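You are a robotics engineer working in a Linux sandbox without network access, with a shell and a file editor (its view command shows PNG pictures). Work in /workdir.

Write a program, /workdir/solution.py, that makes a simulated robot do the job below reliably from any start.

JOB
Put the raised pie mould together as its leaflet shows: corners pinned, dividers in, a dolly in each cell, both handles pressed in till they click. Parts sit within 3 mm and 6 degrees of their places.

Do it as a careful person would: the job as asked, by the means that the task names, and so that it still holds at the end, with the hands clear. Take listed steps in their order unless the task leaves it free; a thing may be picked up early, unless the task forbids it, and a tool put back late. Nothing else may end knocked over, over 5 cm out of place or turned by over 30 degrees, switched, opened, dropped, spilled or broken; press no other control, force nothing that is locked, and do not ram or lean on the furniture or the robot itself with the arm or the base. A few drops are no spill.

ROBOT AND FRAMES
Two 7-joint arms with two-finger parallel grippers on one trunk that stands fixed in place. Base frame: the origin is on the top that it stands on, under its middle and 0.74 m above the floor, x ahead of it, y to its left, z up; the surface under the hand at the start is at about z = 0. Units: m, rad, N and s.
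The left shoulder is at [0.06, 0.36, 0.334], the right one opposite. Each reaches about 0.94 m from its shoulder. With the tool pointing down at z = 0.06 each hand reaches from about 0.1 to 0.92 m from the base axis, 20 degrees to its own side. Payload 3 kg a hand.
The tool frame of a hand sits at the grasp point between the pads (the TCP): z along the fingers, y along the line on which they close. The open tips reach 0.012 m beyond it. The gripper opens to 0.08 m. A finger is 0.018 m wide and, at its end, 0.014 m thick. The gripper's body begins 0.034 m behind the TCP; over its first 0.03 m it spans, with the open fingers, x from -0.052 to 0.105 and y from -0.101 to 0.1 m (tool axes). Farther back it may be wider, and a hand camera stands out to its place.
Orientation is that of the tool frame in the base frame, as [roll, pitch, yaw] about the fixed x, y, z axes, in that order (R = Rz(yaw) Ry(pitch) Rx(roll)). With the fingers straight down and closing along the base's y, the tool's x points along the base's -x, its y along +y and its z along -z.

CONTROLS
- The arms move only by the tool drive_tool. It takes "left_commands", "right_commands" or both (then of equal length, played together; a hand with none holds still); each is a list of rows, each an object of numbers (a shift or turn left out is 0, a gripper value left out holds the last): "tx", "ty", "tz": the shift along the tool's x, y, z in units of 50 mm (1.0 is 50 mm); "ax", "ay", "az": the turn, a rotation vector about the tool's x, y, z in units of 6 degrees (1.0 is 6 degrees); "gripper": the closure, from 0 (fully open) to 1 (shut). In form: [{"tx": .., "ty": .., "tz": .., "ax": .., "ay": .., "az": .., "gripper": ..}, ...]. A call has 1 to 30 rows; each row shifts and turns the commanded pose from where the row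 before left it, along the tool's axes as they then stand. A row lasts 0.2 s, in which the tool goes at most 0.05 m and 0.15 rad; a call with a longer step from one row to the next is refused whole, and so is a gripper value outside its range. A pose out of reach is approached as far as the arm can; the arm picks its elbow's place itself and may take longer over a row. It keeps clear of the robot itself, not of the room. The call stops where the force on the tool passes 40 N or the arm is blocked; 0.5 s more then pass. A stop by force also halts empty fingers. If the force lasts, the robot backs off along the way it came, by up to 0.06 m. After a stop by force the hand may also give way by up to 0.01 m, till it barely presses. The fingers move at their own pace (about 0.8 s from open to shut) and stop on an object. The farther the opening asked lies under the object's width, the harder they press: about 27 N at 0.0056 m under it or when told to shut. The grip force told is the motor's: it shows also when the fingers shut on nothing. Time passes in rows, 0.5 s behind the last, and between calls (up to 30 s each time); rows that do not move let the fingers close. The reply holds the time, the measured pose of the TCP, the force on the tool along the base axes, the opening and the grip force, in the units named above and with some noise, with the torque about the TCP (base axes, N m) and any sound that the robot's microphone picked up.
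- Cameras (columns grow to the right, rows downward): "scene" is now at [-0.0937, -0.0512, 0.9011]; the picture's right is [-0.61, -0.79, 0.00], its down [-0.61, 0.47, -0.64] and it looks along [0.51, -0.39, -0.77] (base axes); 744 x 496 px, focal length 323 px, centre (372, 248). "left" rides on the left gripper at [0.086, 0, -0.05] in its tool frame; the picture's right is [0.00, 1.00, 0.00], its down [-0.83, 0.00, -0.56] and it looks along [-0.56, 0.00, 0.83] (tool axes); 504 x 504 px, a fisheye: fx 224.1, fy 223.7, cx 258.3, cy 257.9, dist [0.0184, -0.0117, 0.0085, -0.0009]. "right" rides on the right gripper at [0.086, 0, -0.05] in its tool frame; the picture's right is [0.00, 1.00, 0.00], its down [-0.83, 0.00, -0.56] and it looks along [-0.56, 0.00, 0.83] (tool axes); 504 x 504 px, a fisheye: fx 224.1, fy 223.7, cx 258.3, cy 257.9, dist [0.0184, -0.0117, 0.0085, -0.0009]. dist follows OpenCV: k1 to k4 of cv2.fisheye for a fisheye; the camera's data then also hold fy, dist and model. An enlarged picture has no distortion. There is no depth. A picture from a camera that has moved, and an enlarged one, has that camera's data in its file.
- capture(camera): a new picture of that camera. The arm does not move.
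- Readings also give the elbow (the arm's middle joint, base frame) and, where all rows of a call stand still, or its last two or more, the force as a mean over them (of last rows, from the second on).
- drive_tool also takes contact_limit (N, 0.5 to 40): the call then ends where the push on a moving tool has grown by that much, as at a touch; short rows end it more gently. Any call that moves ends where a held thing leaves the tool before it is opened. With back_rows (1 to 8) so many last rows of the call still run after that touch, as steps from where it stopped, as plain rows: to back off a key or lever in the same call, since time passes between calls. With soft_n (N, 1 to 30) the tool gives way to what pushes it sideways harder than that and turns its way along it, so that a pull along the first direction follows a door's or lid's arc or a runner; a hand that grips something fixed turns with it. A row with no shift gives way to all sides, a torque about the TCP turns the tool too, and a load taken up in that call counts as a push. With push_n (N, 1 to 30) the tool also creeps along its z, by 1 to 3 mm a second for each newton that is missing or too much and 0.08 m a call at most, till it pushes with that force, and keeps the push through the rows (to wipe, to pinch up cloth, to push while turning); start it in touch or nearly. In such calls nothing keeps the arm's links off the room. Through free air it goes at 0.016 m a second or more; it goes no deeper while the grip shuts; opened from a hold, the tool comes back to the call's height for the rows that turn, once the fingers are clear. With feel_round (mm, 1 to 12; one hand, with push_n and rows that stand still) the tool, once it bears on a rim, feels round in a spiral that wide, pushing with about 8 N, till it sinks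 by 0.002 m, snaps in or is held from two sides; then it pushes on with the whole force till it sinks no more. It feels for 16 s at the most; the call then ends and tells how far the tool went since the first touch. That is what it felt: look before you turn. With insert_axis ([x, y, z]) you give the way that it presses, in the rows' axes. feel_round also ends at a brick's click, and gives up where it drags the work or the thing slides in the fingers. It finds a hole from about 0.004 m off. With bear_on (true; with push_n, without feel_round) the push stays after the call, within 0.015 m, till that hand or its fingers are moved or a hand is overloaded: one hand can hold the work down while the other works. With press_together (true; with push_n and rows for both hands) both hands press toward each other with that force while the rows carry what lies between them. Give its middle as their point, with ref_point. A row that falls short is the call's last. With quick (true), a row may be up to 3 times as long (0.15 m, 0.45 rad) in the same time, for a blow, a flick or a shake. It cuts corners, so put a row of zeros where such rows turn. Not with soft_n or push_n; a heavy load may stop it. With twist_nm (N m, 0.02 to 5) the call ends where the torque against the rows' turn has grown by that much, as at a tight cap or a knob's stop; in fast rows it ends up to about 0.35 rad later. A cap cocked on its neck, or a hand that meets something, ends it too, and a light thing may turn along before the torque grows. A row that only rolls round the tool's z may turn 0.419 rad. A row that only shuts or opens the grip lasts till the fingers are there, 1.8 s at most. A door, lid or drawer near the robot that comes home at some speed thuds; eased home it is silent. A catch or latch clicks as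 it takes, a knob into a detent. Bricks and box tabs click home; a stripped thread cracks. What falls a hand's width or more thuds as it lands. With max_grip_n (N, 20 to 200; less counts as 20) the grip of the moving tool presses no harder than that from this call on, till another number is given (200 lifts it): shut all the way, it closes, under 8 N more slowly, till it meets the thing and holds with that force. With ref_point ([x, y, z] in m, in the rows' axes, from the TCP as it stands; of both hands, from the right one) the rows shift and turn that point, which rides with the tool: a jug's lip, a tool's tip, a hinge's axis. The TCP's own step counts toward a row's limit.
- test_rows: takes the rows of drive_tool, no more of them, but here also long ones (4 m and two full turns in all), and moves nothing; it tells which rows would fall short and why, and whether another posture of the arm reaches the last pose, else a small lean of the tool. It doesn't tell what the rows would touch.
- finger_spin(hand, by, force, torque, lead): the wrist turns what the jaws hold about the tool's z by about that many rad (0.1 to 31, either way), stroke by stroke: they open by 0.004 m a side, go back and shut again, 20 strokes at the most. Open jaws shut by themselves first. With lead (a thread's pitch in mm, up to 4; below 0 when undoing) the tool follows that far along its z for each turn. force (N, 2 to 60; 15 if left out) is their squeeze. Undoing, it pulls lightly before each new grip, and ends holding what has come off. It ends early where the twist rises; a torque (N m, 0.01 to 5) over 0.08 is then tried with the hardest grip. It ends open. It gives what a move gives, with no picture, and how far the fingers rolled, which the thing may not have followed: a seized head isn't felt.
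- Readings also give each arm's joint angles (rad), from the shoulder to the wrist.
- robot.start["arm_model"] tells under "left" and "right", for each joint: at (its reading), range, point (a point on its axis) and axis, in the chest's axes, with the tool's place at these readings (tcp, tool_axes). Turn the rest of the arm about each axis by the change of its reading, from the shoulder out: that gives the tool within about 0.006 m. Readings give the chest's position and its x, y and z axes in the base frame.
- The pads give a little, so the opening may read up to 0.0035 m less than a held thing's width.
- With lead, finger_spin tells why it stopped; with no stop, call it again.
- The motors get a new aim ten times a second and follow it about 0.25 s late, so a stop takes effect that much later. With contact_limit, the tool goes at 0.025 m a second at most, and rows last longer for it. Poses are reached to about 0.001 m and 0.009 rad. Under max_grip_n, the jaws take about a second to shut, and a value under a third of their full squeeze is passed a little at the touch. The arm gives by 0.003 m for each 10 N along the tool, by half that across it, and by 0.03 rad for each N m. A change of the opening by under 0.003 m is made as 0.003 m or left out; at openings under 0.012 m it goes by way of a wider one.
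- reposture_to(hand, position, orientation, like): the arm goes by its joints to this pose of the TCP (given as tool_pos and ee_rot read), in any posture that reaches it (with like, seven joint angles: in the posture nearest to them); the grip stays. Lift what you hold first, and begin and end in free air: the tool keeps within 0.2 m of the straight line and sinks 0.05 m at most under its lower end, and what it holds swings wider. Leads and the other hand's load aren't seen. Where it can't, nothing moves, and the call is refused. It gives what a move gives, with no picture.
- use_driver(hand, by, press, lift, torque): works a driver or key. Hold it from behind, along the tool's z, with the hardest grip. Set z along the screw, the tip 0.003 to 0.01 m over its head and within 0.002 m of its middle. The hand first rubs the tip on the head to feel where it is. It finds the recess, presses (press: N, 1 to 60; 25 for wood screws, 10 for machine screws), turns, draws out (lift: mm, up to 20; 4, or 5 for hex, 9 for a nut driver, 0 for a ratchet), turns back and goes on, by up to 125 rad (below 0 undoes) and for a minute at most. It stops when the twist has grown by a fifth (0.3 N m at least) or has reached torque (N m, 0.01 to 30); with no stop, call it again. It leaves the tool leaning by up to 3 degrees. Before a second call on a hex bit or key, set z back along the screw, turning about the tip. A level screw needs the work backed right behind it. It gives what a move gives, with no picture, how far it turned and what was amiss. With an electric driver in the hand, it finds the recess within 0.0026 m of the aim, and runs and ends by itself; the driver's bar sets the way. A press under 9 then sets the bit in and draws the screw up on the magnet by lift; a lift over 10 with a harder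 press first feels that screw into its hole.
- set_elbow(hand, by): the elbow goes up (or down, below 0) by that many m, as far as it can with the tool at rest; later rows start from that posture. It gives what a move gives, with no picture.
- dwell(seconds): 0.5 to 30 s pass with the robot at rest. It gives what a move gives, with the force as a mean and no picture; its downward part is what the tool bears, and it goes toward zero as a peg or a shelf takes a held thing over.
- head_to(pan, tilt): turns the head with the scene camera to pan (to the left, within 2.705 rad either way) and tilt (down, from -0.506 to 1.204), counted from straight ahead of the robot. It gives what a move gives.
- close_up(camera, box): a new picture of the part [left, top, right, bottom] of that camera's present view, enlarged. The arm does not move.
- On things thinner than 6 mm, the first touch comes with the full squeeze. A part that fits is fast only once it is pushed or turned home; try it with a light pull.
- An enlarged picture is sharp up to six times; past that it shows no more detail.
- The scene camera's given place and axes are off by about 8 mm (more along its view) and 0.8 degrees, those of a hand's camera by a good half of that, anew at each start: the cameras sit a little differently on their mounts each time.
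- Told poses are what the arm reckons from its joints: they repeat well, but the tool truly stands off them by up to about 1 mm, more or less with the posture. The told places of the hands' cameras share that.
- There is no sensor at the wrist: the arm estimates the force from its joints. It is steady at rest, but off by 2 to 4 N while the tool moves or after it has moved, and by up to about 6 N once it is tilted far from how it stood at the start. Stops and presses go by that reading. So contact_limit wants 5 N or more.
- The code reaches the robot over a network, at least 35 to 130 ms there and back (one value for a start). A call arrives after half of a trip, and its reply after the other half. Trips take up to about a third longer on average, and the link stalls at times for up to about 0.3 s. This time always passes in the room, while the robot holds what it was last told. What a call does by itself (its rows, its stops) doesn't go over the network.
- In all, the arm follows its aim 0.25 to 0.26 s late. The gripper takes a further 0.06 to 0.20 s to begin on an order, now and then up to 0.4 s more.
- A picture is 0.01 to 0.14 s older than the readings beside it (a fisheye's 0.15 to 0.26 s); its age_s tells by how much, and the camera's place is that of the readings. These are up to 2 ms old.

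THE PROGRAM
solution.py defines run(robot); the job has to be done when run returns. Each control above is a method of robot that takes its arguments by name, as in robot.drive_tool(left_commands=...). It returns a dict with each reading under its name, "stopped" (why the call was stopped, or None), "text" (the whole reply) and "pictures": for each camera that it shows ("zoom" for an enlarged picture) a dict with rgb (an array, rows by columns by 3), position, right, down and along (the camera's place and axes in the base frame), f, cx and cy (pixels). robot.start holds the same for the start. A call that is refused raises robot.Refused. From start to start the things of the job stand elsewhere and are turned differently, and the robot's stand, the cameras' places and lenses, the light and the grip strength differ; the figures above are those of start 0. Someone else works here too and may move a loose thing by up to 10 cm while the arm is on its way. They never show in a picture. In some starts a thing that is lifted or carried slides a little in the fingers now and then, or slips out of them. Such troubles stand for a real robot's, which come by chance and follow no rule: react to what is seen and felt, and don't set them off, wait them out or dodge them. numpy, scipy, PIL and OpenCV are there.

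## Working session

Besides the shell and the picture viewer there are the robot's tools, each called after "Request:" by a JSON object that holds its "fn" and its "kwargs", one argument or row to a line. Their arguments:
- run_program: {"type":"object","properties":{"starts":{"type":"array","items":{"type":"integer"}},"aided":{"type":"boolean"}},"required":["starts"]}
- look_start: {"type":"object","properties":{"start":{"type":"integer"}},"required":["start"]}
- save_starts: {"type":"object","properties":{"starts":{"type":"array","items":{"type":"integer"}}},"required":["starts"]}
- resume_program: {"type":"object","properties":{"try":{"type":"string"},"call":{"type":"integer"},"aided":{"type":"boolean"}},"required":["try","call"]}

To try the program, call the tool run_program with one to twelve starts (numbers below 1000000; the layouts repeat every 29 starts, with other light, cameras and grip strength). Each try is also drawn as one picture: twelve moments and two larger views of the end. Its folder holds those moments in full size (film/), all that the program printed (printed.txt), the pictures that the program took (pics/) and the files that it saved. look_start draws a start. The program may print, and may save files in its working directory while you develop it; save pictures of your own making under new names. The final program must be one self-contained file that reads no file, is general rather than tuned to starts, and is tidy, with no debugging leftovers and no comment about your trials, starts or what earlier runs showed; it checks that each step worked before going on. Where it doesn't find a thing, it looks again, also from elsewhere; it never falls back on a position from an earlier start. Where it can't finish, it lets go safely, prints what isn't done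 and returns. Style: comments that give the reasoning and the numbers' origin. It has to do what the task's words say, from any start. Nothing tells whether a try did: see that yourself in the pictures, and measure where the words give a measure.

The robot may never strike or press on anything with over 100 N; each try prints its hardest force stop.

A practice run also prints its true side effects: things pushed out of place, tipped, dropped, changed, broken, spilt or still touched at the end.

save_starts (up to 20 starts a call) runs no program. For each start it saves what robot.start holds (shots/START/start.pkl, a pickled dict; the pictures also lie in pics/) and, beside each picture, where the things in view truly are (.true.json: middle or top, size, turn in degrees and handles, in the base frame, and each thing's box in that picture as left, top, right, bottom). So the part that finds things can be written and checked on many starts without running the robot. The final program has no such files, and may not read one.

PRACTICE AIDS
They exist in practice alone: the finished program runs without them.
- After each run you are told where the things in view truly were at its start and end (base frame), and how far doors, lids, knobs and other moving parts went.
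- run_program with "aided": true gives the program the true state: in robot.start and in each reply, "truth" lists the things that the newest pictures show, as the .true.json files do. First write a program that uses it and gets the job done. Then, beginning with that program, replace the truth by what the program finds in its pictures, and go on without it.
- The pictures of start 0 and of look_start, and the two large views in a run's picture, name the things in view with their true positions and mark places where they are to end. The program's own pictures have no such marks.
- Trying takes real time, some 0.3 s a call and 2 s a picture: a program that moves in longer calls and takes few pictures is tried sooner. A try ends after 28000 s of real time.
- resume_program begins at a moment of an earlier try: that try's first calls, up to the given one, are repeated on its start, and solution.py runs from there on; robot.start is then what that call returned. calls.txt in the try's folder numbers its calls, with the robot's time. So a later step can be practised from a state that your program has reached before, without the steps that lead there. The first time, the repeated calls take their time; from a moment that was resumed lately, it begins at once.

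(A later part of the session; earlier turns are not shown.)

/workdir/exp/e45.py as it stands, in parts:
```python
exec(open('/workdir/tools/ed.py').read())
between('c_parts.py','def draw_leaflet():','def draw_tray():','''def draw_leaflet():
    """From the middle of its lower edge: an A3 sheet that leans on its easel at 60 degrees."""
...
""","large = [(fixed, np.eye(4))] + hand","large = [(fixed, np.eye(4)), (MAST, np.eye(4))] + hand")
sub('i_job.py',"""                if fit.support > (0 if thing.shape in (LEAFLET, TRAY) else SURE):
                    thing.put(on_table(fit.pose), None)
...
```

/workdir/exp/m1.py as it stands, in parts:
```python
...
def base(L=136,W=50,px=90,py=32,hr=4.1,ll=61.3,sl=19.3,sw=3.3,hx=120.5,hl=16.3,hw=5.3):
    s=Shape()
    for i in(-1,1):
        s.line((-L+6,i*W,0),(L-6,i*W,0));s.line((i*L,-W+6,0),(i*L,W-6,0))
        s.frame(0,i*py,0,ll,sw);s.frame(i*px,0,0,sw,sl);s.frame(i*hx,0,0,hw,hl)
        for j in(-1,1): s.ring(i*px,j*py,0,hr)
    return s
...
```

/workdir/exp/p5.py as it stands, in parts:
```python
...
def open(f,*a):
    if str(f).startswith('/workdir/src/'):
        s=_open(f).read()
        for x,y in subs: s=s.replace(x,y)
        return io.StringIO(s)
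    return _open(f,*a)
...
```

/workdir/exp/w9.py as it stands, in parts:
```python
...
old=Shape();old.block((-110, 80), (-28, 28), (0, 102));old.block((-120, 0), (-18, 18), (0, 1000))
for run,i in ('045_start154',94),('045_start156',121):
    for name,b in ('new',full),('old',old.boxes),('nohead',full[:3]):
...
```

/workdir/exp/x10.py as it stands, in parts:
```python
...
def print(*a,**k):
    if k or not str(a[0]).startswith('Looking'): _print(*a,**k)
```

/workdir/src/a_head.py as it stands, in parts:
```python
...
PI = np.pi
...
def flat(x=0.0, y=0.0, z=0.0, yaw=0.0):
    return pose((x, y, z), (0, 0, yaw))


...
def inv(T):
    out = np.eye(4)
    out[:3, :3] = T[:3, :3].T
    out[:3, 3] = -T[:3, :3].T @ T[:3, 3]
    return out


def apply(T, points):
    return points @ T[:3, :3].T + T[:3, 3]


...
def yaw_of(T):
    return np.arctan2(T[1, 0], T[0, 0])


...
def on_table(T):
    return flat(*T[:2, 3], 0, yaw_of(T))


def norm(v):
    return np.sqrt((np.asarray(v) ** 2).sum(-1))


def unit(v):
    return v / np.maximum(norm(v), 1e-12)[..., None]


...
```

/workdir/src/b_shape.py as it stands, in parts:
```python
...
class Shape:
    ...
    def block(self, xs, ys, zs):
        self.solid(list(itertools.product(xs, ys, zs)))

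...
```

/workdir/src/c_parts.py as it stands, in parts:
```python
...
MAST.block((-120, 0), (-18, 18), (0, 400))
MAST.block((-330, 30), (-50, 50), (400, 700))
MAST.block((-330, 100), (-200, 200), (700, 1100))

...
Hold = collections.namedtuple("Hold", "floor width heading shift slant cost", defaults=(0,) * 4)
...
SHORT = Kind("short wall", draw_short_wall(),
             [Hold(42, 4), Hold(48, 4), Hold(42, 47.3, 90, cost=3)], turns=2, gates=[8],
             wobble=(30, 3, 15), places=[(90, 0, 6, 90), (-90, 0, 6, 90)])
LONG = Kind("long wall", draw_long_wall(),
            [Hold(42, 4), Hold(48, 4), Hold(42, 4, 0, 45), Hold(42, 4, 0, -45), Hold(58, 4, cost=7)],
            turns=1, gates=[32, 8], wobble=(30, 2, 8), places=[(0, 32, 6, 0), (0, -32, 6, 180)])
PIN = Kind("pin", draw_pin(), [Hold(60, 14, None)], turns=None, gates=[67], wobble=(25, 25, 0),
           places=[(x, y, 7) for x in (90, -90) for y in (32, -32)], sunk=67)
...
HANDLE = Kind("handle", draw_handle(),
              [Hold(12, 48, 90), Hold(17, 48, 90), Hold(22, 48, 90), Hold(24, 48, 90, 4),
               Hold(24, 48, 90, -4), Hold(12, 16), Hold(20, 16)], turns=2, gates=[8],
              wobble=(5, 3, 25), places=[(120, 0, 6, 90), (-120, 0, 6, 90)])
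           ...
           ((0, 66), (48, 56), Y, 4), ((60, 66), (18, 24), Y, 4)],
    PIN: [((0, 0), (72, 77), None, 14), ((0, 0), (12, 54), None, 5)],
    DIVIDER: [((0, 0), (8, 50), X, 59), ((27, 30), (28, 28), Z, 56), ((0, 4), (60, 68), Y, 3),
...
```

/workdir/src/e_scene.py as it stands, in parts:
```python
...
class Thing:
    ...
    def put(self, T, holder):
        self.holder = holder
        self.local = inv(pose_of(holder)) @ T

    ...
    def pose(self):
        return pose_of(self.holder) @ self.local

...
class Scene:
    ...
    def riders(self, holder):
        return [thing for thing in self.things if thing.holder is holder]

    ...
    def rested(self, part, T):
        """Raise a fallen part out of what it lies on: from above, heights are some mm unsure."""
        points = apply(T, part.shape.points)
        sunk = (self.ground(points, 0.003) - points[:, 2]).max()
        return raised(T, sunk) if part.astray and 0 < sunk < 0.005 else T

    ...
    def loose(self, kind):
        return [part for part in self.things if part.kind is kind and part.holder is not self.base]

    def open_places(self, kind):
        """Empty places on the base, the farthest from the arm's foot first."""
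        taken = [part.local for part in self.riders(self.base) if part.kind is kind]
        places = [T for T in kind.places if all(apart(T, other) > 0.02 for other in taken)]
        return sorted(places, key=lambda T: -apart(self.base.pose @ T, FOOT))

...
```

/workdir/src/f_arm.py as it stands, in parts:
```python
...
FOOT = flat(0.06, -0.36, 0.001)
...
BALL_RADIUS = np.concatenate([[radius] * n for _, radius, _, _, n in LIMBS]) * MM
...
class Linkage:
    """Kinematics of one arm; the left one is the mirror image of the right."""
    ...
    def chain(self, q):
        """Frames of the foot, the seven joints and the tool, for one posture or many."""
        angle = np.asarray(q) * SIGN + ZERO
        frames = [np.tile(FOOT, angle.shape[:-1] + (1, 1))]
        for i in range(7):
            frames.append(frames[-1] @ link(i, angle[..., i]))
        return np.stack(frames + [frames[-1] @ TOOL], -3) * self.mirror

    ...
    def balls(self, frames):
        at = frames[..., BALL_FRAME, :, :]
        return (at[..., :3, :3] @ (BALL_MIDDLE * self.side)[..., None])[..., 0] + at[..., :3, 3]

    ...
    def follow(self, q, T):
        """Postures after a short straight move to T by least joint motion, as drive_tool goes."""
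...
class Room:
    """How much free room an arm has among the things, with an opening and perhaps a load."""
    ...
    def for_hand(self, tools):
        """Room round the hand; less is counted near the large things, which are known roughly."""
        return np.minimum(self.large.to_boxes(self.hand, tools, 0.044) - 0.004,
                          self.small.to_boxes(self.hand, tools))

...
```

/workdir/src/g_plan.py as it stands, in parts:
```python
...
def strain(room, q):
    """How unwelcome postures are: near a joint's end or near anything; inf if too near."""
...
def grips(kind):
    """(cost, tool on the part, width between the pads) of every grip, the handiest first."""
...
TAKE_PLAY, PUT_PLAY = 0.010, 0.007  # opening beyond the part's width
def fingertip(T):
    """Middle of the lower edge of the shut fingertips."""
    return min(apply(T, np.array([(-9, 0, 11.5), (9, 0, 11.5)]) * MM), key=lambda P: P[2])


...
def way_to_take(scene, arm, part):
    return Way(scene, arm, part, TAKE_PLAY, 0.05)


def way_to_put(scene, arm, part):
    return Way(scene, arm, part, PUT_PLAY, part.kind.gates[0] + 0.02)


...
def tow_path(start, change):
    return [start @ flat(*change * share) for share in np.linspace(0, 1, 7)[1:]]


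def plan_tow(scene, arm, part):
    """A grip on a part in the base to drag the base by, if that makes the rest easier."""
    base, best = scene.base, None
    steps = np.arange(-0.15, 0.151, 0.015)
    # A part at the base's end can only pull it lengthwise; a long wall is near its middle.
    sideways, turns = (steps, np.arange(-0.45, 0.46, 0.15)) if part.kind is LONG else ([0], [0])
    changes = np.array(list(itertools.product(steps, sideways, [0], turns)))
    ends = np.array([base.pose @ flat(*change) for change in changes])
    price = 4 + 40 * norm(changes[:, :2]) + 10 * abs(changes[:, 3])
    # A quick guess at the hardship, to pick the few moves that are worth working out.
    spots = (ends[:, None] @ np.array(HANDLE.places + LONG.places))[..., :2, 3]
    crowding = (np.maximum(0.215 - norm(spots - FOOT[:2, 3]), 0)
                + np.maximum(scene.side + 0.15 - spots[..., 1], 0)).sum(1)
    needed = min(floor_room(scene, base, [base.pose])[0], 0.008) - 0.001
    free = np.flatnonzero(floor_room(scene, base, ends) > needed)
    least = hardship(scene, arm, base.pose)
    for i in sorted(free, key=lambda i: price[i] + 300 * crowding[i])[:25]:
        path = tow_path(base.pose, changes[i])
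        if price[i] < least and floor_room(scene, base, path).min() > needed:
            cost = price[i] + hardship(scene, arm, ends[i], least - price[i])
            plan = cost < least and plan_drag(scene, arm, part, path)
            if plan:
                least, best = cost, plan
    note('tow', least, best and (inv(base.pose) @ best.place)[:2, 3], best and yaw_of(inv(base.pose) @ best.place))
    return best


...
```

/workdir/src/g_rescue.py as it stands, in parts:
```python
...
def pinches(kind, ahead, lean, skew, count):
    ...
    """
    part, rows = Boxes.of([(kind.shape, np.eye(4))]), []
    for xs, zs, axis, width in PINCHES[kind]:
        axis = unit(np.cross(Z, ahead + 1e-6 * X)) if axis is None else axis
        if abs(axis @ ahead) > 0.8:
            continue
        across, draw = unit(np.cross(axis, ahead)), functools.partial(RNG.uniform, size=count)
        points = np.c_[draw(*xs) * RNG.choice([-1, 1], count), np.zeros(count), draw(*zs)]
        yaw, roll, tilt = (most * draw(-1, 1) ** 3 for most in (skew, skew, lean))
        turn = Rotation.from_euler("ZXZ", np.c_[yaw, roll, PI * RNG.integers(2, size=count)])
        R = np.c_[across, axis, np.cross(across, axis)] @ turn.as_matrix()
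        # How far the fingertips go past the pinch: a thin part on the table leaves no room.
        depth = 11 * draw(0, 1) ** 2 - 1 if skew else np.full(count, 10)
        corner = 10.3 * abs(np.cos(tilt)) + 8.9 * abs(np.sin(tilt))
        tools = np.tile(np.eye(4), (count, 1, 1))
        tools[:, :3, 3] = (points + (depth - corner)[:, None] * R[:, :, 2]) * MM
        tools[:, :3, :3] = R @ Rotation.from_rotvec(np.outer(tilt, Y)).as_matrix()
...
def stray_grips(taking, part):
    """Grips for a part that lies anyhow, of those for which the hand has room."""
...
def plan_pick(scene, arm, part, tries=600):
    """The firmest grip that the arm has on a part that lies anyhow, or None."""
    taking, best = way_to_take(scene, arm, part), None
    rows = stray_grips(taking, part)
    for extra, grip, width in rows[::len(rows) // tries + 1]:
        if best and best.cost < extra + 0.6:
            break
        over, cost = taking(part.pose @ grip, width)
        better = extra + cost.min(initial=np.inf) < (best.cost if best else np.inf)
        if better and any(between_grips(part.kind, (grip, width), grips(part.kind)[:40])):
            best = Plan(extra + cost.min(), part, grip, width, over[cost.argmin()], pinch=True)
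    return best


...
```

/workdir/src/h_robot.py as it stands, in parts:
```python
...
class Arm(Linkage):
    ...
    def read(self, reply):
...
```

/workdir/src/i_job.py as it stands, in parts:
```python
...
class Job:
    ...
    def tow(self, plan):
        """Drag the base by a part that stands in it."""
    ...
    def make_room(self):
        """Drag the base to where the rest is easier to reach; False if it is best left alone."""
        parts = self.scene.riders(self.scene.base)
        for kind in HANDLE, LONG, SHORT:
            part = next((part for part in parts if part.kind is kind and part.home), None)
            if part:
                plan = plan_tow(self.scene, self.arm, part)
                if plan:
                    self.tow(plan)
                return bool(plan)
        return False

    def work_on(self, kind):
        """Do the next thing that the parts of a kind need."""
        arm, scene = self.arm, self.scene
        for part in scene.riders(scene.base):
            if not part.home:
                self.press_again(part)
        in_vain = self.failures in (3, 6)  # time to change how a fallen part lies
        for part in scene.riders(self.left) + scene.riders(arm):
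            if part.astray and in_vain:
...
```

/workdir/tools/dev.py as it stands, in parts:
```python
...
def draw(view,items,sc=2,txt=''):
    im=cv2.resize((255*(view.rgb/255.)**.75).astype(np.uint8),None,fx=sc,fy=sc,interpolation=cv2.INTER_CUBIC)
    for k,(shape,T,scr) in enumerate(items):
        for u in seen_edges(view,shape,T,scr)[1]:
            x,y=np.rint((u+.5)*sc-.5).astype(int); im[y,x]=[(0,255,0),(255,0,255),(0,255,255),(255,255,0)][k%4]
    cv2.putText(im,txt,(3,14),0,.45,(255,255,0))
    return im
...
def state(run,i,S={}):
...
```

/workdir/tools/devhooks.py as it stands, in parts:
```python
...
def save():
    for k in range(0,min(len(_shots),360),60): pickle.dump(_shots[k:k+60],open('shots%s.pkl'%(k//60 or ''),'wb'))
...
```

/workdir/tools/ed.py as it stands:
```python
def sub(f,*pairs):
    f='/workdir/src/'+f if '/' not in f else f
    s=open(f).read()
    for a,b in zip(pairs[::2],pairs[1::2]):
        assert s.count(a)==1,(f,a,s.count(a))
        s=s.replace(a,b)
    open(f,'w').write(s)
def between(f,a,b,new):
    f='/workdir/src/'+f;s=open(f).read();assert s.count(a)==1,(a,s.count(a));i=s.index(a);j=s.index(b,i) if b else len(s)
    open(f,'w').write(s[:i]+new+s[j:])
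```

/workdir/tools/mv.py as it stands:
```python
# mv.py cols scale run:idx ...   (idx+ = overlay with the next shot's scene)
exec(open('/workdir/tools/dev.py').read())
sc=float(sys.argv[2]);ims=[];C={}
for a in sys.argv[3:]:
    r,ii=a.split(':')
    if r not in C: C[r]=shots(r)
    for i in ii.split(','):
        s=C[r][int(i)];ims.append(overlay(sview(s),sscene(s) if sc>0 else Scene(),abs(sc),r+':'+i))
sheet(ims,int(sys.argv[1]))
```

```bash
cd /workdir && python -c "
from PIL import Image
im=Image.open('runs/045_start156/film.png');print(im.size)
im=Image.open('runs/045_start156/film/'+sorted(__import__('os').listdir('runs/045_start156/film'))[3]);print(im.size);im.save('view/a.png')"; cat exp/w4.py; grep -h "STOP" runs/044_*/log.txt | grep -i block | cut -c1-200 | head
```

```text
(1280, 1000)
(640, 400)
exec(open('/workdir/tools/dev.py').read())
np.set_printoptions(precision=2)
for f in sorted(glob.glob('/workdir/runs/044*/moves.txt')):
    run=f.split('/')[-2];stops={l.split(']')[0][1:] for l in open(f[:-9]+'log.txt') if 'STOP stopped (' in l and 'left the tool' not in l}
    for l in open(f):
        w=l.split();a=np.array(w[2:],float)
        if w[0] in stops and a[1]>0 and abs(a[17:]-a[10:17]).max()>.1:
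            sc,arm,S=state(run,int(w[0])-1);F=arm.chain(a[17:]);q0,g,e=a[3:10],a[10:17],a[17:]
            if norm(F[8,:3,3]-arm.chain(g)[8,:3,3])<.01: continue
            u=(e-q0)@(g-q0)/((g-q0)@(g-q0));R=Route(Room(sc,arm,.08),e,e)
            print(run[-3:],w[0],'dt',a[1],'u %.2f dev %.2f'%(u,abs(e-q0-u*(g-q0)).max()),'elbow',F[4,:3,3],'wrist',F[7,:3,3],'tool',F[8,:3,3],'cam',apply(F[8],np.array([.1,0,-.07])),'m',(R.margins(e[None])[0]*1000).round())
[26] STOP stopped (right hand): the arm was blocked (upper arm on something outside); the commanded pose is now the measured one [1.2 0.7 1.1] 0.08
[41] STOP stopped (right hand): the arm was blocked; the commanded pose is now the measured one [ 1.3  0.7 -0.7] 0.08
[41] STOP stopped (right hand): the arm was blocked (arm near the robot's body); the commanded pose is now the measured one [ 1.2  0.7 -0.9] 0.08
[41] STOP stopped (right hand): the arm was blocked (arm near the robot's body); the commanded pose is now the measured one [ 1.2  0.7 -0.7] 0.08
[209] STOP stopped (right hand): the arm was blocked; the commanded pose is now the measured one [-2.2  1.2  1. ] 0.0257
[32] STOP stopped (right hand): the arm was blocked; the commanded pose is now the measured one [ 2.2 -1.1 -1.5] 0.0799
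[154] STOP stopped (right hand): the arm was blocked; the commanded pose is now the measured one [-0.2  4.4 -0.3] 0.0798
[115] STOP stopped (right hand): the arm was blocked (arm near the robot's body); the commanded pose is now the measured one [ 5. -8.  6.] 0.0799
[32] STOP stopped (right hand): the arm was blocked; the commanded pose is now the measured one [5.5 2.2 3. ] 0.08
[122] STOP stopped (right hand): the arm was blocked (upper arm on something outside); the commanded pose is now the measured one [3.  2.3 0.4] 0.08
```

View /workdir/view/a.png

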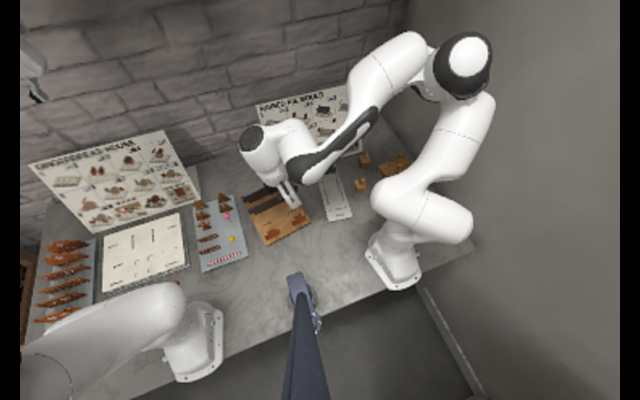

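```bash
cd /workdir && OMP_NUM_THREADS=1 python exp/w4.py; cat > exp/w10.py <<'EOF'
exec(open('/workdir/tools/dev.py').read())
np.set_printoptions(precision=2)
# where have the arms been without a stop?
A={'right':Linkage('right'),'left':Linkage('left')};rows=[]
for f in sorted(glob.glob('/workdir/runs/04[45]*/moves.txt')):
    for l in open(f):
        w=l.split();a=np.array(w[2:],float);arm=A.get(w[1]) or A[{'r':'right','l':'left'}[w[1][0]]]
        if a[1]>0:
            B=arm.balls(arm.chain(a[17:]));rows+= [np.r_[b[0],abs(b[1]),b[2],r] for b,r in zip(B,BALL_RADIUS)]
R=np.array(rows)
for z in np.arange(.4,1.05,.08):
    for x0,x1 in((-.4,-.1),(-.1,0),(0,.1),(.1,.2)):
        m=(abs(R[:,2]-z)<.04)&(R[:,0]>x0)&(R[:,0]<x1)
        print('%.2f'%(R[m,1]-R[m,3]).min() if m.any() else '  - ',end=' ')
    print(' z %.2f'%z)
EOF
OMP_NUM_THREADS=1 python exp/w10.py
```

```text
142 26 dt 6.1 u 0.45 dev 0.22 elbow [ 0.23 -0.49  0.58] wrist [-0.05 -0.11  0.53] tool [-0.04 -0.13  0.33] cam [ 0.01 -0.2   0.41] m [  4.  -4. 316.]
142 41 dt 1.6 u 0.81 dev 0.08 elbow [-0.16 -0.19  0.5 ] wrist [-0.36 -0.1   0.92] tool [-0.19 -0.05  1.04] cam [-0.23 -0.16  1.01] m [-55.  -4. 870.]
142 41 dt 0.7 u 0.00 dev 0.00 elbow [-0.16 -0.19  0.5 ] wrist [-0.36 -0.1   0.92] tool [-0.19 -0.05  1.04] cam [-0.23 -0.16  1.01] m [-55.  -4. 869.]
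142 41 dt 0.6 u 0.00 dev 0.00 elbow [-0.16 -0.19  0.5 ] wrist [-0.36 -0.1   0.92] tool [-0.19 -0.05  1.04] cam [-0.23 -0.16  1.01] m [-55.  -4. 869.]
146 32 dt 1.2 u 0.34 dev 0.03 elbow [ 0.05 -0.42  0.65] wrist [-0.09 -0.21  1.05] tool [-0.21 -0.16  0.89] cam [-0.12 -0.24  0.89] m [-50.  -4. 859.]
147 154 dt 1.6 u 0.34 dev 0.38 elbow [-0.15 -0.47  0.56] wrist [-0.19 -0.29  1.  ] tool [-0.13 -0.09  0.97] cam [-0.05 -0.19  0.98] m [-41.  -4. 870.]
149 115 dt 1.2 u 0.57 dev 0.06 elbow [-0.06 -0.25  0.62] wrist [-0.26 -0.03  0.98] tool [-0.42  0.09  0.91] cam [-0.36 -0.    0.85] m [-58.  -4. 823.]
151 32 dt 2.9 u 0.20 dev 0.53 elbow [ 0.21 -0.48  0.6 ] wrist [-0.02 -0.25  0.91] tool [-0.15 -0.09  0.91] cam [-0.03 -0.09  0.88] m [-50.  -4. 800.]
151 74 dt 1.4 u 0.52 dev 0.16 elbow [ 0.14 -0.35  0.65] wrist [ 0.49 -0.4   0.38] tool [ 0.6  -0.29  0.24] cam [ 0.6  -0.27  0.36] m [ 57.  -1. 224.]
151 122 dt 2.4 u 0.82 dev 0.44 elbow [ 0.25 -0.51  0.56] wrist [ 0.32 -0.28  0.97] tool [ 0.2  -0.12  0.9 ] cam [ 0.21 -0.23  0.85] m [  1.  31. 825.]
151 122 dt 1.3 u 0.00 dev 0.00 elbow [ 0.25 -0.51  0.56] wrist [ 0.32 -0.27  0.97] tool [ 0.2  -0.12  0.9 ] cam [ 0.21 -0.23  0.85] m [  1.  29. 823.]
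151 122 dt 1.1 u 0.01 dev 0.00 elbow [ 0.25 -0.51  0.56] wrist [ 0.31 -0.27  0.97] tool [ 0.2  -0.11  0.9 ] cam [ 0.21 -0.22  0.85] m [  1.  27. 822.]
151 122 dt 1.4 u 0.01 dev 0.00 elbow [ 0.25 -0.51  0.56] wrist [ 0.31 -0.27  0.97] tool [ 0.2  -0.11  0.9 ] cam [ 0.21 -0.22  0.85] m [  1.  25. 821.]
151 122 dt 1.4 u 0.02 dev 0.00 elbow [ 0.25 -0.51  0.56] wrist [ 0.31 -0.26  0.97] tool [ 0.2  -0.11  0.89] cam [ 0.21 -0.22  0.84] m [  1.  22. 818.]
-0.06 0.04 -0.02 -0.05  z 0.40
-0.06 0.06 -0.04 -0.06  z 0.48
-0.05 0.05 -0.05 -0.06  z 0.56
-0.05 0.06 0.03 -0.03  z 0.64
-0.05 0.09 -0.05 -0.05  z 0.72
-0.05 0.10 0.01 -0.05  z 0.80
-0.05 0.08 0.03 -0.04  z 0.88
-0.05 0.08 0.01 -0.02  z 0.96
0.00 0.09 0.09 -0.04  z 1.04
```

```bash
cd /workdir && python - <<'EOF'
exec(open('/workdir/tools/ed.py').read())
sub('c_parts.py',"(400, 700))","(400, 780))","MAST.block((-330, 100), (-200, 200), (700, 1100))","MAST.block((-330, 50), (-160, 160), (780, 1100))")
EOF
cat > exp/w11.py <<'EOF'
exec(open('/workdir/tools/dev.py').read())
note=lambda *a:0
sc,a,S=state('045_start154',94);part=sc.loose(HANDLE)[0]
sc.things=[t for t in sc.things if t.name not in('rack','tray','block','leaflet')];sc.side=-.9
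H0=list(HANDLE.holds)
for name,H in ('now',H0),('30',H0+[Hold(29,48,90,s) for s in(4,-4)]),('30/7',H0+[Hold(29,48,90,s) for s in(7,-7)]):
    HANDLE.holds=H;grips.cache_clear();print(name,len(grips(HANDLE)))
    for ang in (0,.3,.6,.9):
        row=[]
        for r in (.17,.18,.19,.2,.21,.22,.24,.26,.28):
            sc.base.put(on_table(FOOT)@flat(yaw=-.4)@flat(r)@flat(yaw=ang+PI)@flat(-.12),None)
            putting=way_to_put(sc,a,part);T=sc.base.pose@sc.open_places(HANDLE)[0]
            n=[(c,np.arcsin(g[2,0]),putting(T@g,w)) for c,g,w in grips(HANDLE)]
            n=[(c.min(),e,l,q[c.argmin()]) for e,l,(q,c) in n if len(c)]
            if n: c,e,l,q=min(n,key=lambda r:r[0]+r[1]);row.append('%2d:%.1f+%.1f%+.1f%s'%(len(n),c,e,l,'F' if abs(q[4])>1.8 else ' '))
            else: row.append('       -       ')
        print(ang,*row)
EOF
OMP_NUM_THREADS=1 python exp/w11.py
```

```text
now 210
0        -               -               -               -               -               -         3:2.9+2.4-0.2F  8:2.3+2.4-0.2F 14:1.6+1.9+0.3F
0.3        -               -               -               -         3:3.7+1.9+0.3F  3:2.9+1.9+0.3F 12:2.1+1.9+0.3F 19:2.4+0.8+0.5F 24:1.6+0.8+0.5F
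0.6        -               -               -               -         1:3.5+2.8-0.1F  1:2.7+2.8-0.1F 12:3.6+1.2-0.3F 20:2.8+0.8+0.5F 30:2.0+0.8+0.5F
0.9        -               -               -               -         1:3.7+2.8-0.1F  3:2.9+2.8-0.1F 19:3.1+0.8+0.5F 29:1.7+0.8+0.5F 38:1.4+0.8+0.5F
30 270
0        -               -               -               -               -               -         6:1.3+2.9+0.2F 14:1.5+2.9+0.2F 21:1.6+1.9+0.3F
0.3        -               -               -         1:5.0+2.9+0.2F  5:3.7+1.9+0.3F  6:2.9+1.9+0.3F 19:2.1+1.9+0.3F 28:2.4+0.8+0.5F 34:1.6+0.8+0.5F
0.6        -               -               -               -         2:3.5+2.8-0.1F  2:2.7+2.8-0.1F 18:3.6+1.2-0.3F 28:2.8+0.8+0.5F 43:2.0+0.8+0.5F
0.9        -               -               -               -         2:3.7+2.8-0.1F  6:2.9+2.8-0.1F 28:3.1+0.8+0.5F 41:1.7+0.8+0.5F 53:1.4+0.8+0.5F
30/7 270
0        -               -               -               -               -               -         7:1.3+3.2+0.2F 13:2.3+2.4-0.2F 20:1.6+1.9+0.3F
0.3        -               -               -               -         4:3.7+1.9+0.3F  5:2.9+1.9+0.3F 17:2.1+1.9+0.3F 27:2.4+0.8+0.5F 33:1.6+0.8+0.5F
0.6        -               -               -         1:7.1+3.6+0.0F  3:3.5+2.8-0.1F  3:2.7+2.8-0.1F 17:3.6+1.2-0.3F 27:2.8+0.8+0.5F 41:2.0+0.8+0.5F
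0.9        -               -               -               -         3:3.7+2.8-0.1F  7:2.9+2.8-0.1F 27:3.1+0.8+0.5F 40:1.7+0.8+0.5F 52:1.4+0.8+0.5F
```

```bash
cd /workdir && cat > exp/e46.py <<'EOF'
exec(open('/workdir/tools/ed.py').read())
sub('g_plan.py','''    taking, best = way_to_take(scene, arm, part), None
    for extra, grip, width in grips(part.kind):
        over, cost = taking(part.pose @ grip, width)
        room = Room(scene, arm, width + TAKE_PLAY, without=scene.base)
''','''    taking, rows, best = way_to_take(scene, arm, part), grips(part.kind), None
    if part.kind is LONG and not scene.loose(PIN):  # the pinned mould is held across both walls
        rows = [(extra, flat(y=-0.032) @ grip, 0.068) for extra, grip, _ in rows]
    for extra, grip, width in rows:
        over, cost = taking(part.pose @ grip, width)
        room = Room(scene, arm, width + TAKE_PLAY, without=scene.base)
''')
between('i_job.py','        parts = self.scene.riders(self.scene.base)\n        for kind in HANDLE, LONG, SHORT:','    def work_on(self','''        parts = {part.kind: part for part in self.scene.riders(self.scene.base) if part.home}
        for part in parts.get(LONG, parts.get(SHORT)), parts.get(HANDLE):
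            plan = part and plan_tow(self.scene, self.arm, part)
            if plan:
                self.tow(plan)
                return True
        return False

''')
sub('c_parts.py',"    PIN: [((0, 0), (72, 77), None, 14), ((0, 0), (12, 54), None, 5)],",
"    PIN: [((0, 0), (72, 77), None, 14), ((0, 0), (12, 54), None, 5), ((7, 7), (75, 75), Z, 16)],")
sub('g_rescue.py','''        yaw, roll, tilt = (most''','''        if skew and not kind.turns:  # round: its x is towards the hand, and the pads may be off centre
            points = points @ [unit(ahead * (X + Y)), Y, Z] + np.outer(7 * draw(-1, 1) ** 3, across)
        yaw, roll, tilt = (most''')
EOF
python exp/e46.py; cat > exp/w12.py <<'EOF'
exec(open('/workdir/tools/dev.py').read())
for run,i in ('045_start154',94),('045_start156',121):
    sc,a,S=state(run,i);t=time.time()
    p=plan_tow(sc,a,next(p for p in sc.riders(sc.base) if p.kind is LONG))
    print(run,p and (p.cost,p.grip[:3,3],np.arcsin(p.grip[2,0]),p.over_part),time.time()-t)
for i in 58,71,84,118,140:
    sc,a,S=state('045_start155',i);part=next(t for t in sc.things if t.astray);t=time.time();part.lost=False;part.put(sc.rested(part,part.pose),None)
    L=min(sc.things[:2],key=lambda t:t.pose[1,3]).pose
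    G=stray_grips(way_to_take(sc,a,part),part);p=plan_pick(sc,a,part)
    print(i,apply(inv(L)@part.pose,np.array([(0,0,0),(0,0,.075)])).ravel(),'grips',len(G),'pick',p and (p.cost.round(1),p.width,(part.pose@p.grip)[:3,2],fingertip(part.pose@p.grip)),'%.0fs'%(time.time()-t))
EOF
OMP_NUM_THREADS=1 python exp/w12.py; grep -n -B3 -A3 "contact_limit=20\|contact_limit.: 20" runs/045_start162/calls.txt | cut -c1-250 | head -20;  sed -n 1,5p runs/045_start162/calls.txt | cut -c1-200
```

```text
tow 30 None None
045_start154 None 21.174532175064087
tow 10.114675698621342 None None
045_start156 None 13.846687316894531
58 [-0.11  -0.031  0.003 -0.182 -0.012  0.008] grips 23 pick (np.float64(4.6), np.float64(0.016), array([ 0.285, -0.004, -0.958]), array([ 0.506, -0.149,  0.01 ])) 3s
71 [-0.057 -0.026  0.002 -0.13  -0.014  0.008] grips 68 pick (np.float64(4.4), np.float64(0.016), array([ 0.167,  0.052, -0.985]), array([ 0.505, -0.202,  0.01 ])) 2s
84 [-0.029 -0.024  0.002 -0.103 -0.013  0.01 ] grips 99 pick (np.float64(4.2), np.float64(0.016), array([ 0.131,  0.089, -0.987]), array([ 0.507, -0.23 ,  0.013])) 2s
118 [ 0.018 -0.031  0.002 -0.055 -0.016  0.008] grips 25 pick (np.float64(5.5), np.float64(0.019), array([ 0.123,  0.053, -0.991]), array([ 0.508, -0.279,  0.012])) 2s
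140 [ 0.027 -0.032  0.002 -0.044 -0.01   0.008] grips 6 pick (np.float64(7.1), np.float64(0.022), array([ 0.162, -0.038, -0.986]), array([ 0.511, -0.288,  0.011])) 2s
1 1.6 s reposture_to
2 3.8 s reposture_to
3 5.5 s reposture_to
4 8.8 s reposture_to
5 9.5 s drive_tool
```

```bash
cd /workdir && cat > exp/w13.py <<'EOF'
exec(open('/workdir/tools/dev.py').read())
_h,_d=hardship,plan_drag
def hardship(sc,a,T,e=np.inf):
    r=_h(sc,a,T,e);D=inv(sc.base.pose)@T;P=T@sc.open_places(HANDLE)[-1];print('  h',D[:2,3],'%.2f'%yaw_of(D),'r %.3f'%norm((P-FOOT)[:2,3]),'%.1f'%r,end=';');return r
def plan_drag(*x):
    r=_d(*x);print(' drag',r and r.cost);return r
for run,i in ('045_start154',94),('045_start156',121):
    sc,a,S=state(run,i);t=time.time();part=next(p for p in sc.riders(sc.base) if p.kind is LONG)
    p=plan_tow(sc,a,part)
    taking=way_to_take(sc,a,part)
    for extra,g,w in grips(LONG):
        T=part.pose@flat(y=-.032)@g;f=taking.room(.068).for_hand(T[None])[0]
        if f>0: print('%.1f %.2f %.4f'%(extra,np.arcsin(g[2,0]),f),len(taking(T,.068)[0]),end=' | ')
    print()
EOF
OMP_NUM_THREADS=1 python exp/w13.py | cut -c1-900 | head -40; python tools/mv.py 2 1.2 045_start154:92 045_start162:17
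```

```text
  h [0. 0.] 0.00 r 0.199 30.0;  h [-0.    -0.015] 0.30 r 0.215 10.3; drag None
  h [ 0.015 -0.   ] 0.30 r 0.213 10.8; drag None
  h [-0. -0.] 0.00 r 0.199 30.0;  h [-0.    -0.015] 0.45 r 0.230 8.6; drag None
  h [ 0.015 -0.015] 0.45 r 0.219 9.9; drag None
  h [-0.015 -0.   ] -0.15 r 0.204 11.7; drag None
  h [ 0.03 -0.  ] 0.45 r 0.219 30.0;  h [-0.   -0.03] 0.45 r 0.221 9.9; drag None
  h [-0.    -0.015] 0.15 r 0.201 10.3; drag None
  h [-0.015 -0.045] 0.45 r 0.225 9.4; drag None
  h [-0.   -0.03] 0.30 r 0.206 10.8; drag None
  h [-0.015 -0.06 ] 0.45 r 0.218 2.0; drag None
  h [-0.    -0.045] 0.45 r 0.213 2.8; drag None
  h [ 0.015 -0.   ] 0.15 r 0.198 30.0;  h [ 0.015 -0.015] 0.30 r 0.203 30.0;  h [-0.015 -0.015] -0.15 r 0.198 30.0;  h [ 0.015 -0.03 ] 0.45 r 0.209 30.0;  h [-0.    -0.015] 0.00 r 0.191 30.0;  h [ 0.03  -0.015] 0.45 r 0.208 30.0;  h [ 0.03 -0.  ] 0.30 r 0.202 30.0;  h [ 0.045 -0.   ] 0.45 r 0.209 30.0;  h [-0.015 -0.06 ] 0.30 r 0.205 1.9; drag None
  h [-0.015 -0.075] 0.45 r 0.211 2.2; drag None
tow 30 None None
9.4 0.20 0.0043 120 | 9.4 0.20 0.0043 42 | 9.6 0.10 0.0044 34 | 9.6 0.10 0.0044 37 | 9.7 0.00 0.0048 28 | 9.7 0.00 0.0048 0 | 9.8 0.30 0.0006 0 | 9.8 0.30 0.0006 0 | 10.0 -0.10 0.0044 34 | 10.0 -0.10 0.0044 6 | 10.3 -0.20 0.0043 42 | 10.3 -0.20 0.0043 63 | 10.6 -0.35 0.0043 28 | 10.6 -0.35 0.0043 104 | 10.9 -0.50 0.0025 61 | 10.9 -0.50 0.0025 123 | 
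  h [0. 0.] -0.00 r 0.217 10.1;  h [-0. -0.] -0.00 r 0.217 10.1;  h [-0.    -0.015] -0.00 r 0.227 9.6;  h [ 0.015 -0.015] -0.00 r 0.217 10.4;  h [-0.   -0.03] -0.00 r 0.238 8.9;  h [ 0.015 -0.03 ] -0.00 r 0.228 9.6;  h [-0. -0.] -0.15 r 0.230 9.4;  h [ 0.03 -0.03] -0.00 r 0.218 10.4;  h [-0.    -0.045] -0.00 r 0.249 8.7;  h [ 0.015 -0.045] -0.00 r 0.240 8.9;  h [-0.     0.015] -0.15 r 0.220 10.2;  h [ 0.015 -0.   ] -0.15 r 0.220 10.4;  h [-0.    -0.015] 0.15 r 0.216 10.5;  h [-0.    -0.015] -0.15 r 0.241 8.9;  h [ 0.03  -0.045] -0.00 r 0.231 9.6;  h [ 0.015 -0.015] -0.15 r 0.231 9.6;  h [-0.   -0.06] -0.00 r 0.261 8.3;  h [-0.015  0.03 ] -0.00 r 0.211 10.8;  h [ 0.015 -0.06 ] -0.00 r 0.251 8.6;  h [ 0.045 -0.045] -0.00 r 0.222 10.3;  h [ 0.03 -0.06] -0.00 r 0.243 9.1;  h [-0.   -0.03] 0.15 r 0.226 9.6;  h [-0.   -0.03] -0.15 r 0.252 8.4;  h [-0.     0.015] -0.00 r 0.208 10.8;  h [ 0.03  
9.4 0.20 0.0043 169 | 9.4 0.20 0.0043 65 | 9.6 0.10 0.0044 87 | 9.6 0.10 0.0044 56 | 9.7 0.00 0.0048 42 | 9.7 0.00 0.0048 39 | 9.8 0.30 0.0006 0 | 9.8 0.30 0.0006 0 | 10.0 -0.10 0.0044 62 | 10.0 -0.10 0.0044 87 | 10.3 -0.20 0.0043 37 | 10.3 -0.20 0.0043 162 | 10.6 -0.35 0.0043 20 | 10.6 -0.35 0.0043 124 | 10.9 -0.50 0.0025 25 | 10.9 -0.50 0.0025 165 | 
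```

View /workdir/view/a.png

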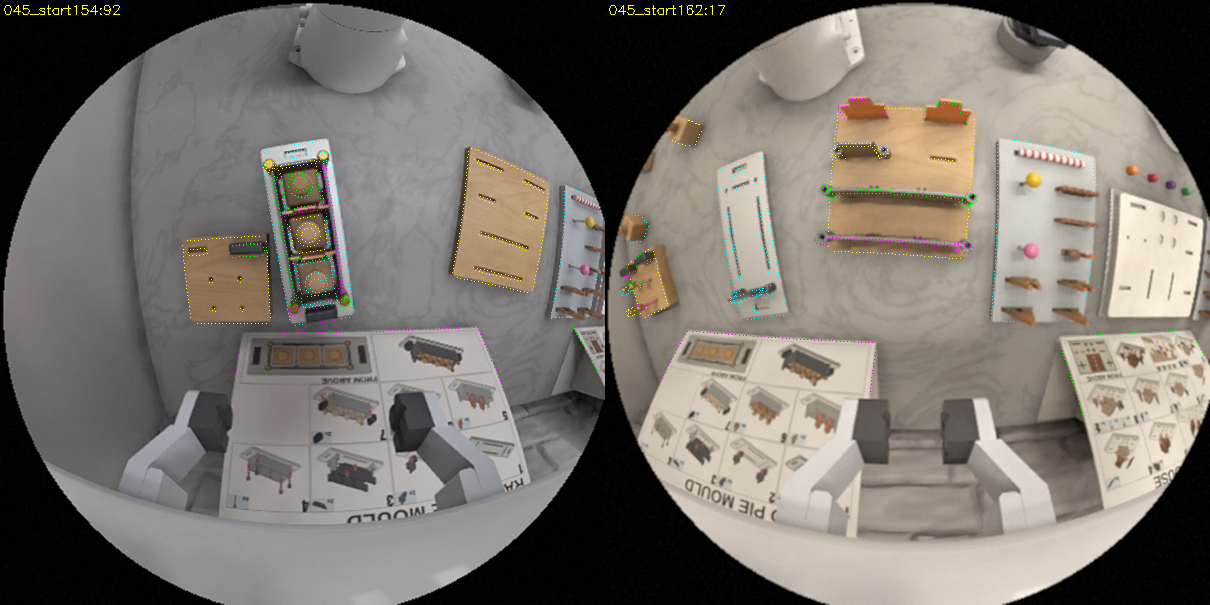

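```bash
cd /workdir && grep -n -A22 "^def plan_drag" src/g_plan.py | head -12; cat > exp/w14.py <<'EOF'
exec(open('/workdir/tools/dev.py').read())
sc,a,S=state('045_start154',94);part=next(p for p in sc.riders(sc.base) if p.kind is LONG)
print([(t.name,t.holder and t.holder.name) for t in sc.things if t.kind],len(sc.loose(PIN)))
room=Room(sc,a,.078,without=sc.base);taking=way_to_take(sc,a,part)
path=tow_path(sc.base.pose,np.array([-.015,-.06,0,.3]))
for extra,g,w in grips(LONG):
    g=flat(y=-.032)@g;over,cost=taking(part.pose@g,.068)
    if len(over):
        tools=[T@part.local@g for T in [sc.base.pose]+path];q=over;o=[]
        for T in tools: q=a.follow(q,T);o.append(np.isfinite(strain(room,q)).sum())
        print(extra,room.for_hand(np.array(tools)),o)
EOF
OMP_NUM_THREADS=1 python exp/w14.py | cut -c1-250 | head; grep -A3 -B6 towed runs/045_start162/log.txt | cut -c1-200;  sed -n 68,80p runs/045_start162/calls.txt
```

```text
238:def plan_drag(scene, arm, part, path):
239-    """The handiest grip on a part in the base with which the arm can follow the base's path."""
240-    taking, rows, best = way_to_take(scene, arm, part), grips(part.kind), None
241-    if part.kind is LONG and not scene.loose(PIN):  # the pinned mould is held across both walls
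242-        rows = [(extra, flat(y=-0.032) @ grip, 0.068) for extra, grip, _ in rows]
243-    for extra, grip, width in rows:
244-        over, cost = taking(part.pose @ grip, width)
245-        room = Room(scene, arm, width + TAKE_PLAY, without=scene.base)
246-        tools = [T @ part.local @ grip for T in [scene.base.pose] + path]
247-        tools.append(backed(tools[-1], 0.05))
248-        if len(over) and room.for_hand(np.array(tools)).min() > 0.008:
249-            q = over
[('long wall', 'base'), ('long wall', 'base'), ('short wall', 'base'), ('short wall', 'base'), ('divider', 'base'), ('divider', 'base'), ('pin', 'base'), ('pin', 'base'), ('pin', 'base'), ('pin', 'base'), ('handle', 'block'), ('handle', 'base'), ('do
9.4 [0.007 0.017 0.026 0.035 0.04  0.04  0.04 ] [np.int64(120), np.int64(120), np.int64(120), np.int64(120), np.int64(120), np.int64(120), np.int64(120)]
9.4 [0.008 0.017 0.026 0.034 0.04  0.04  0.04 ] [np.int64(42), np.int64(42), np.int64(42), np.int64(42), np.int64(42), np.int64(42), np.int64(42)]
9.55 [0.007 0.017 0.026 0.035 0.04  0.04  0.04 ] [np.int64(34), np.int64(32), np.int64(32), np.int64(32), np.int64(32), np.int64(32), np.int64(32)]
9.55 [0.008 0.017 0.026 0.035 0.04  0.04  0.04 ] [np.int64(35), np.int64(35), np.int64(35), np.int64(35), np.int64(35), np.int64(35), np.int64(35)]
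9.7 [0.007 0.017 0.026 0.035 0.04  0.04  0.04 ] [np.int64(26), np.int64(28), np.int64(28), np.int64(28), np.int64(28), np.int64(28), np.int64(28)]
10.0 [0.008 0.017 0.026 0.035 0.04  0.04  0.04 ] [np.int64(26), np.int64(26), np.int64(26), np.int64(26), np.int64(26), np.int64(26), np.int64(26)]
10.0 [0.007 0.017 0.026 0.035 0.04  0.04  0.04 ] [np.int64(6), np.int64(6), np.int64(6), np.int64(6), np.int64(6), np.int64(6), np.int64(6)]
10.3 [0.008 0.017 0.026 0.034 0.04  0.04  0.04 ] [np.int64(42), np.int64(42), np.int64(42), np.int64(42), np.int64(42), np.int64(42), np.int64(42)]
10.3 [0.007 0.017 0.026 0.035 0.04  0.04  0.04 ] [np.int64(63), np.int64(59), np.int64(61), np.int64(61), np.int64(61), np.int64(61), np.int64(61)]
[13] tow 7.846506157419642 [-0.09  0.  ] -9.213819745680505e-17
[13] route 52
[14]    fit base  [ 1.2 -1.3  0.7 -1.8 -0.5  2.1] sup 0.71 0.71 n 902
[15]    fit short wall  [ 1.3  0.3 -1.1  0.9  3.4 -3.2] sup 0.67 0.68 n 384
[15]       miss [-0.1 -0.1 -0.1] lag [-0.1 -0.2] [ 0. -2.  0.] [-0.2  0.8 -0.4]
[15]    gap 0.0038 [-0.1  1.  -0.1]
[15]    towed [ 1.1  0.5 -0.5] 0.0038 [0. 0. 0.]
[16]    fit base  [-0.2 -0.5 -0.4 -2.  -2.1 -8.8] sup 0.78 0.78 n 883
[16] TROUBLE the base did not slide freely
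[16] route 0
68 153.4 s reposture_to
69 153.5 s capture
70 160.2 s drive_tool
71 162.5 s reposture_to
72 164.5 s reposture_to
73 166.3 s reposture_to
74 166.3 s close_up
75 168.7 s drive_tool
76 170.1 s drive_tool
77 170.2 s close_up
78 172.3 s drive_tool
79 173.2 s drive_tool
80 174.9 s drive_tool
```

```bash
cd /workdir && python - <<'EOF'
exec(open('/workdir/tools/ed.py').read())
sub('g_plan.py',"room.for_hand(np.array(tools)).min() > 0.008","room.for_hand(np.array(tools[1:])).min() > 0.007","np.maximum(0.215 - norm(spots","np.maximum(0.225 - norm(spots")
EOF
cat tools/resume.py exp/x9.py cases.json; cat tools/build.py; ls tools; grep -n "capture" runs/045_start154/calls.txt | sed -n 1,14p; grep -n " 45[0-9]\.\| 46[0-9]\.\| 47[0-9]\.\| 48[0-9]\." runs/045_start155/calls.txt
```

```text
import json
_init=Job.__init__
def _restored(job,robot):
    if robot.start['time']<1: return _init(job,robot)
    C=json.load(open('/workdir/cases.json'));key=min(C,key=lambda k:abs(C[k][0]-robot.start['time'])*.001+norm(np.array(C[k][1])-robot.start['right_joint angles']))
    run,shot,*name=key.split(':');S=[s for f in sorted(__import__('glob').glob(f'/workdir/runs/{run}/shots*.pkl')) for s in pickle.load(open(f,'rb'))];s=S[int(shot)];note('CASE',key,robot.start['time'],C[key][0])
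    for c in ('right','left'): robot.start.setdefault('pictures',{}).update(robot.capture(camera=c)['pictures'])
    _init(job,robot);sc=job.scene;job.arm.mount=s['mount'];job.arm.calibrated=True
    job.unseen=[] if any(n=='tray' for n,T,h in s['things']) else [(Thing('tray',TRAY),[])]
    sc.side,sc.back,sc.left=s['room'];KD={k.name:k for k in ORDER};H=dict(base=sc.base,rack=sc.rack,block=sc.block,tray=Thing('tray',TRAY),right=job.arm,left=job.arm.other)
    for n,T,h in s['things']:
        t=H.get(n) or Thing(n,KD[n].shape if n in KD else LEAFLET,kind=KD.get(n));t.put(T,None);sc.things.append(t)
    for t,(n,T,h) in zip(sc.things,s['things']):
        if h: t.put(T,H[h]);t.home=t.clicked=h=='base'
        if h in('left','right'): t.taken=t.local;t.width=H[h].gap
    for t,f in zip(sc.things,s.get('flags',[])): t.lost,t.astray,t.home=f
    if name: sc.lose(max((t for t in sc.things if t.name==name[0] and not t.holder),key=lambda t:t.pose[2,3]))
    for x in S[:8]:
        if x['data'].get('model')=='fisheye' and abs(x['tool'][2,3]-.34)<.01 and x['gap']<.05 and not x['things']:
            sc.first_views.append(View({**x['data'],'rgb':cv2.imdecode(x['png'],1)},x['camera']));_shots.append(x)
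Job.__init__=_restored
_un=Job.undone
def _undone(self):
    if 'n0' not in _state: _state['n0']=len(_un(self))
    u=_un(self)
    return [] if len(u)<_state['n0'] and not any(t.astray or t.lost for t in self.scene.things) else u
Job.undone=_undone
Job.withdraw=lambda s:None
{"020_start125:8:short wall": [60.0, [-0.178, -0.377, 0.03, 2.403, -0.031, 1.412, -0.141]], "020_start122:76:dolly": [521.0, [-0.168, -0.375, 0.024, 2.4, -0.037, 1.419, -0.134]], "020_start127:67:dolly": [453.5, [-0.038, -0.38, -0.096, 2.405, -0.07, 1.412, -0.101]], "019_start95:24:long wall": [172.4, [-0.178, -0.38, 0.033, 2.407, -0.035, 1.407, -0.136]], "019_start100:27:long wall": [221.0, [-0.178, -0.38, 0.031, 2.405, -0.033, 1.41, -0.14]], "018_start96:96:handle": [684.6, [-0.197, -0.379, 0.049, 2.405, -0.028, 1.412, -0.141]], "024_start131:8:short wall": [53.7, [-0.175, -0.374, 0.028, 2.4, -0.031, 1.414, -0.141]], "024_start133:62:divider": [493.7, [-0.183, -0.379, 0.037, 2.405, -0.031, 1.41, -0.138]], "024_start137:15:short wall": [122.2, [-0.201, -0.377, 0.052, 2.403, -0.026, 1.414, -0.147]], "024_start138:8:short wall": [53.2, [-0.175, -0.375, 0.031, 2.402, -0.035, 1.415, -0.14]]}"""build.py dev|final [extra.py]: concatenates src/*.py into solution.py"""
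import sys,glob,re
mode=sys.argv[1]
s=''.join(open(f).read().strip('\n')+'\n\n\n' for f in sorted(glob.glob('/workdir/src/*.py'))).rstrip('\n')+'\n'
if mode=='final':
    s='\n'.join(l for l in s.split('\n') if not re.match(r'\s*(note|keep)\(',l) and not l.endswith('#dev'))
else:
    s+='\n\n'+open('/workdir/tools/devhooks.py').read()
    for f in sys.argv[2:]: s+='\n\n'+open(f).read()
compile(s,'solution.py','exec')
open('/workdir/solution.py','w').write(s)
bs.py
build.py
case.py
dev.py
devhooks.py
dr.sh
ed.py
ev.sh
layouts.py
lg.sh
mo.py
mock.py
mont.py
mv.py
ortho.py
plot.py
rect.py
resume.py
rl.sh
shots.py
st.py
state.py
sv.py
7:7 8.3 s capture
9:9 9.6 s capture
11:11 10.1 s capture
13:13 11.8 s capture
16:16 15.2 s capture
90:90 170.9 s capture
98:98 184.7 s capture
102:102 190.8 s capture
143:143 274.2 s capture
147:147 280.4 s capture
418:418 759.9 s capture
420:420 761.8 s capture
423:423 765.6 s capture
428:428 800.9 s capture
246:246 451.2 s drive_tool
247:247 453.0 s drive_tool
248:248 483.9 s drive_tool
249:249 486.6 s reposture_to
250:250 489.0 s reposture_to
```

```bash
cd /workdir && cat tools/case.py tools/devhooks.py
```

```text
# case.py RUN:SHOT[:lostname] ...: registers resume cases, prints the call numbers
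import sys,json,os
f='/workdir/cases.json';C=json.load(open(f)) if os.path.exists(f) else {}
for a in sys.argv[1:]:
    run,shot,*name=a.split(':');L=[l.split() for l in open(f'/workdir/runs/{run}/calls.txt')];P=[l for l in L if l[-1] in('capture','close_up')]
    import pickle;S=pickle.load(open(f'/workdir/runs/{run}/shots.pkl','rb'));l=P[len(P)-len(S)+int(shot)]
    C[a]=[float(l[1]),S[int(shot)]['q'].tolist()];print(run,'call',l[0],'time',l[1])
json.dump(C,open(f,'w'))
import pickle,time,traceback
np.set_printoptions(precision=3,suppress=True,linewidth=250)
_log=[];_shots=[];_state={}
def note(*a):
    with open('log.txt','a') as f: print('[%d]'%len(_shots),*a,file=f)
def keep(arm,view):
    sc=_state.get('scene')
    _shots.append(dict(data={k:v for k,v in view.data.items() if k!='rgb'},png=cv2.imencode('.png',view.rgb)[1],camera=view.camera,mount=arm.mount,told_mount=arm.told_mount,gap=arm.gap,q=arm.q,tool=arm.tool,
        flags=[(t.lost,t.astray,t.home) for t in sc.things] if sc else [],lq=arm.other.q,hand=arm.name,things=[(t.name,t.pose,t.holder.name if t.holder else None) for t in sc.things] if sc else [],room=(sc.side,getattr(sc,'back',None),getattr(sc,'left',None)) if sc else None))
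def hook(*a): pass
def save():
    for k in range(0,min(len(_shots),360),60): pickle.dump(_shots[k:k+60],open('shots%s.pkl'%(k//60 or ''),'wb'))
if 'run' in globals():
    _run=run
    def run(robot):
        t=time.process_time()
        try: _run(robot)
        except Exception: print(traceback.format_exc()[-150:]);note(traceback.format_exc())
        note('cpu',time.process_time()-t);save()
if 'Arm' in globals():
    _call=Arm.call
    def _logged(self,control,aim,**k):
        q0,t0,c0=self.q,_state.get('time',0),time.process_time()
        try: return _call(self,control,aim,**k)
        finally:
            if 'like' in k:
                with open('moves.txt','a') as f: print(len(_shots),self.name,'%.2f %.2f %.2f'%(t0,_state['time']-t0,c0-_state.get('cpu',0)),*np.r_[q0,k['like'],self.q].round(3),file=f)
            _state['cpu']=time.process_time()
    Arm.call=_logged
```

```bash
cd /workdir && sed -i "s|import pickle;S=pickle.load(open(f'/workdir/runs/{run}/shots.pkl','rb'));|import pickle,glob;S=[s for g in sorted(glob.glob(f'/workdir/runs/{run}/shots*.pkl')) for s in pickle.load(open(g,'rb'))];|" tools/case.py && python tools/case.py 045_start154:94 045_start155:71 045_start155:137 045_start156:121 && python tools/build.py dev tools/resume.py exp/x9.py
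```

```text
045_start154 call 423 time 765.6
045_start155 call 289 time 573.0
045_start155 call 497 time 1161.1
045_start156 call 506 time 1006.1
```

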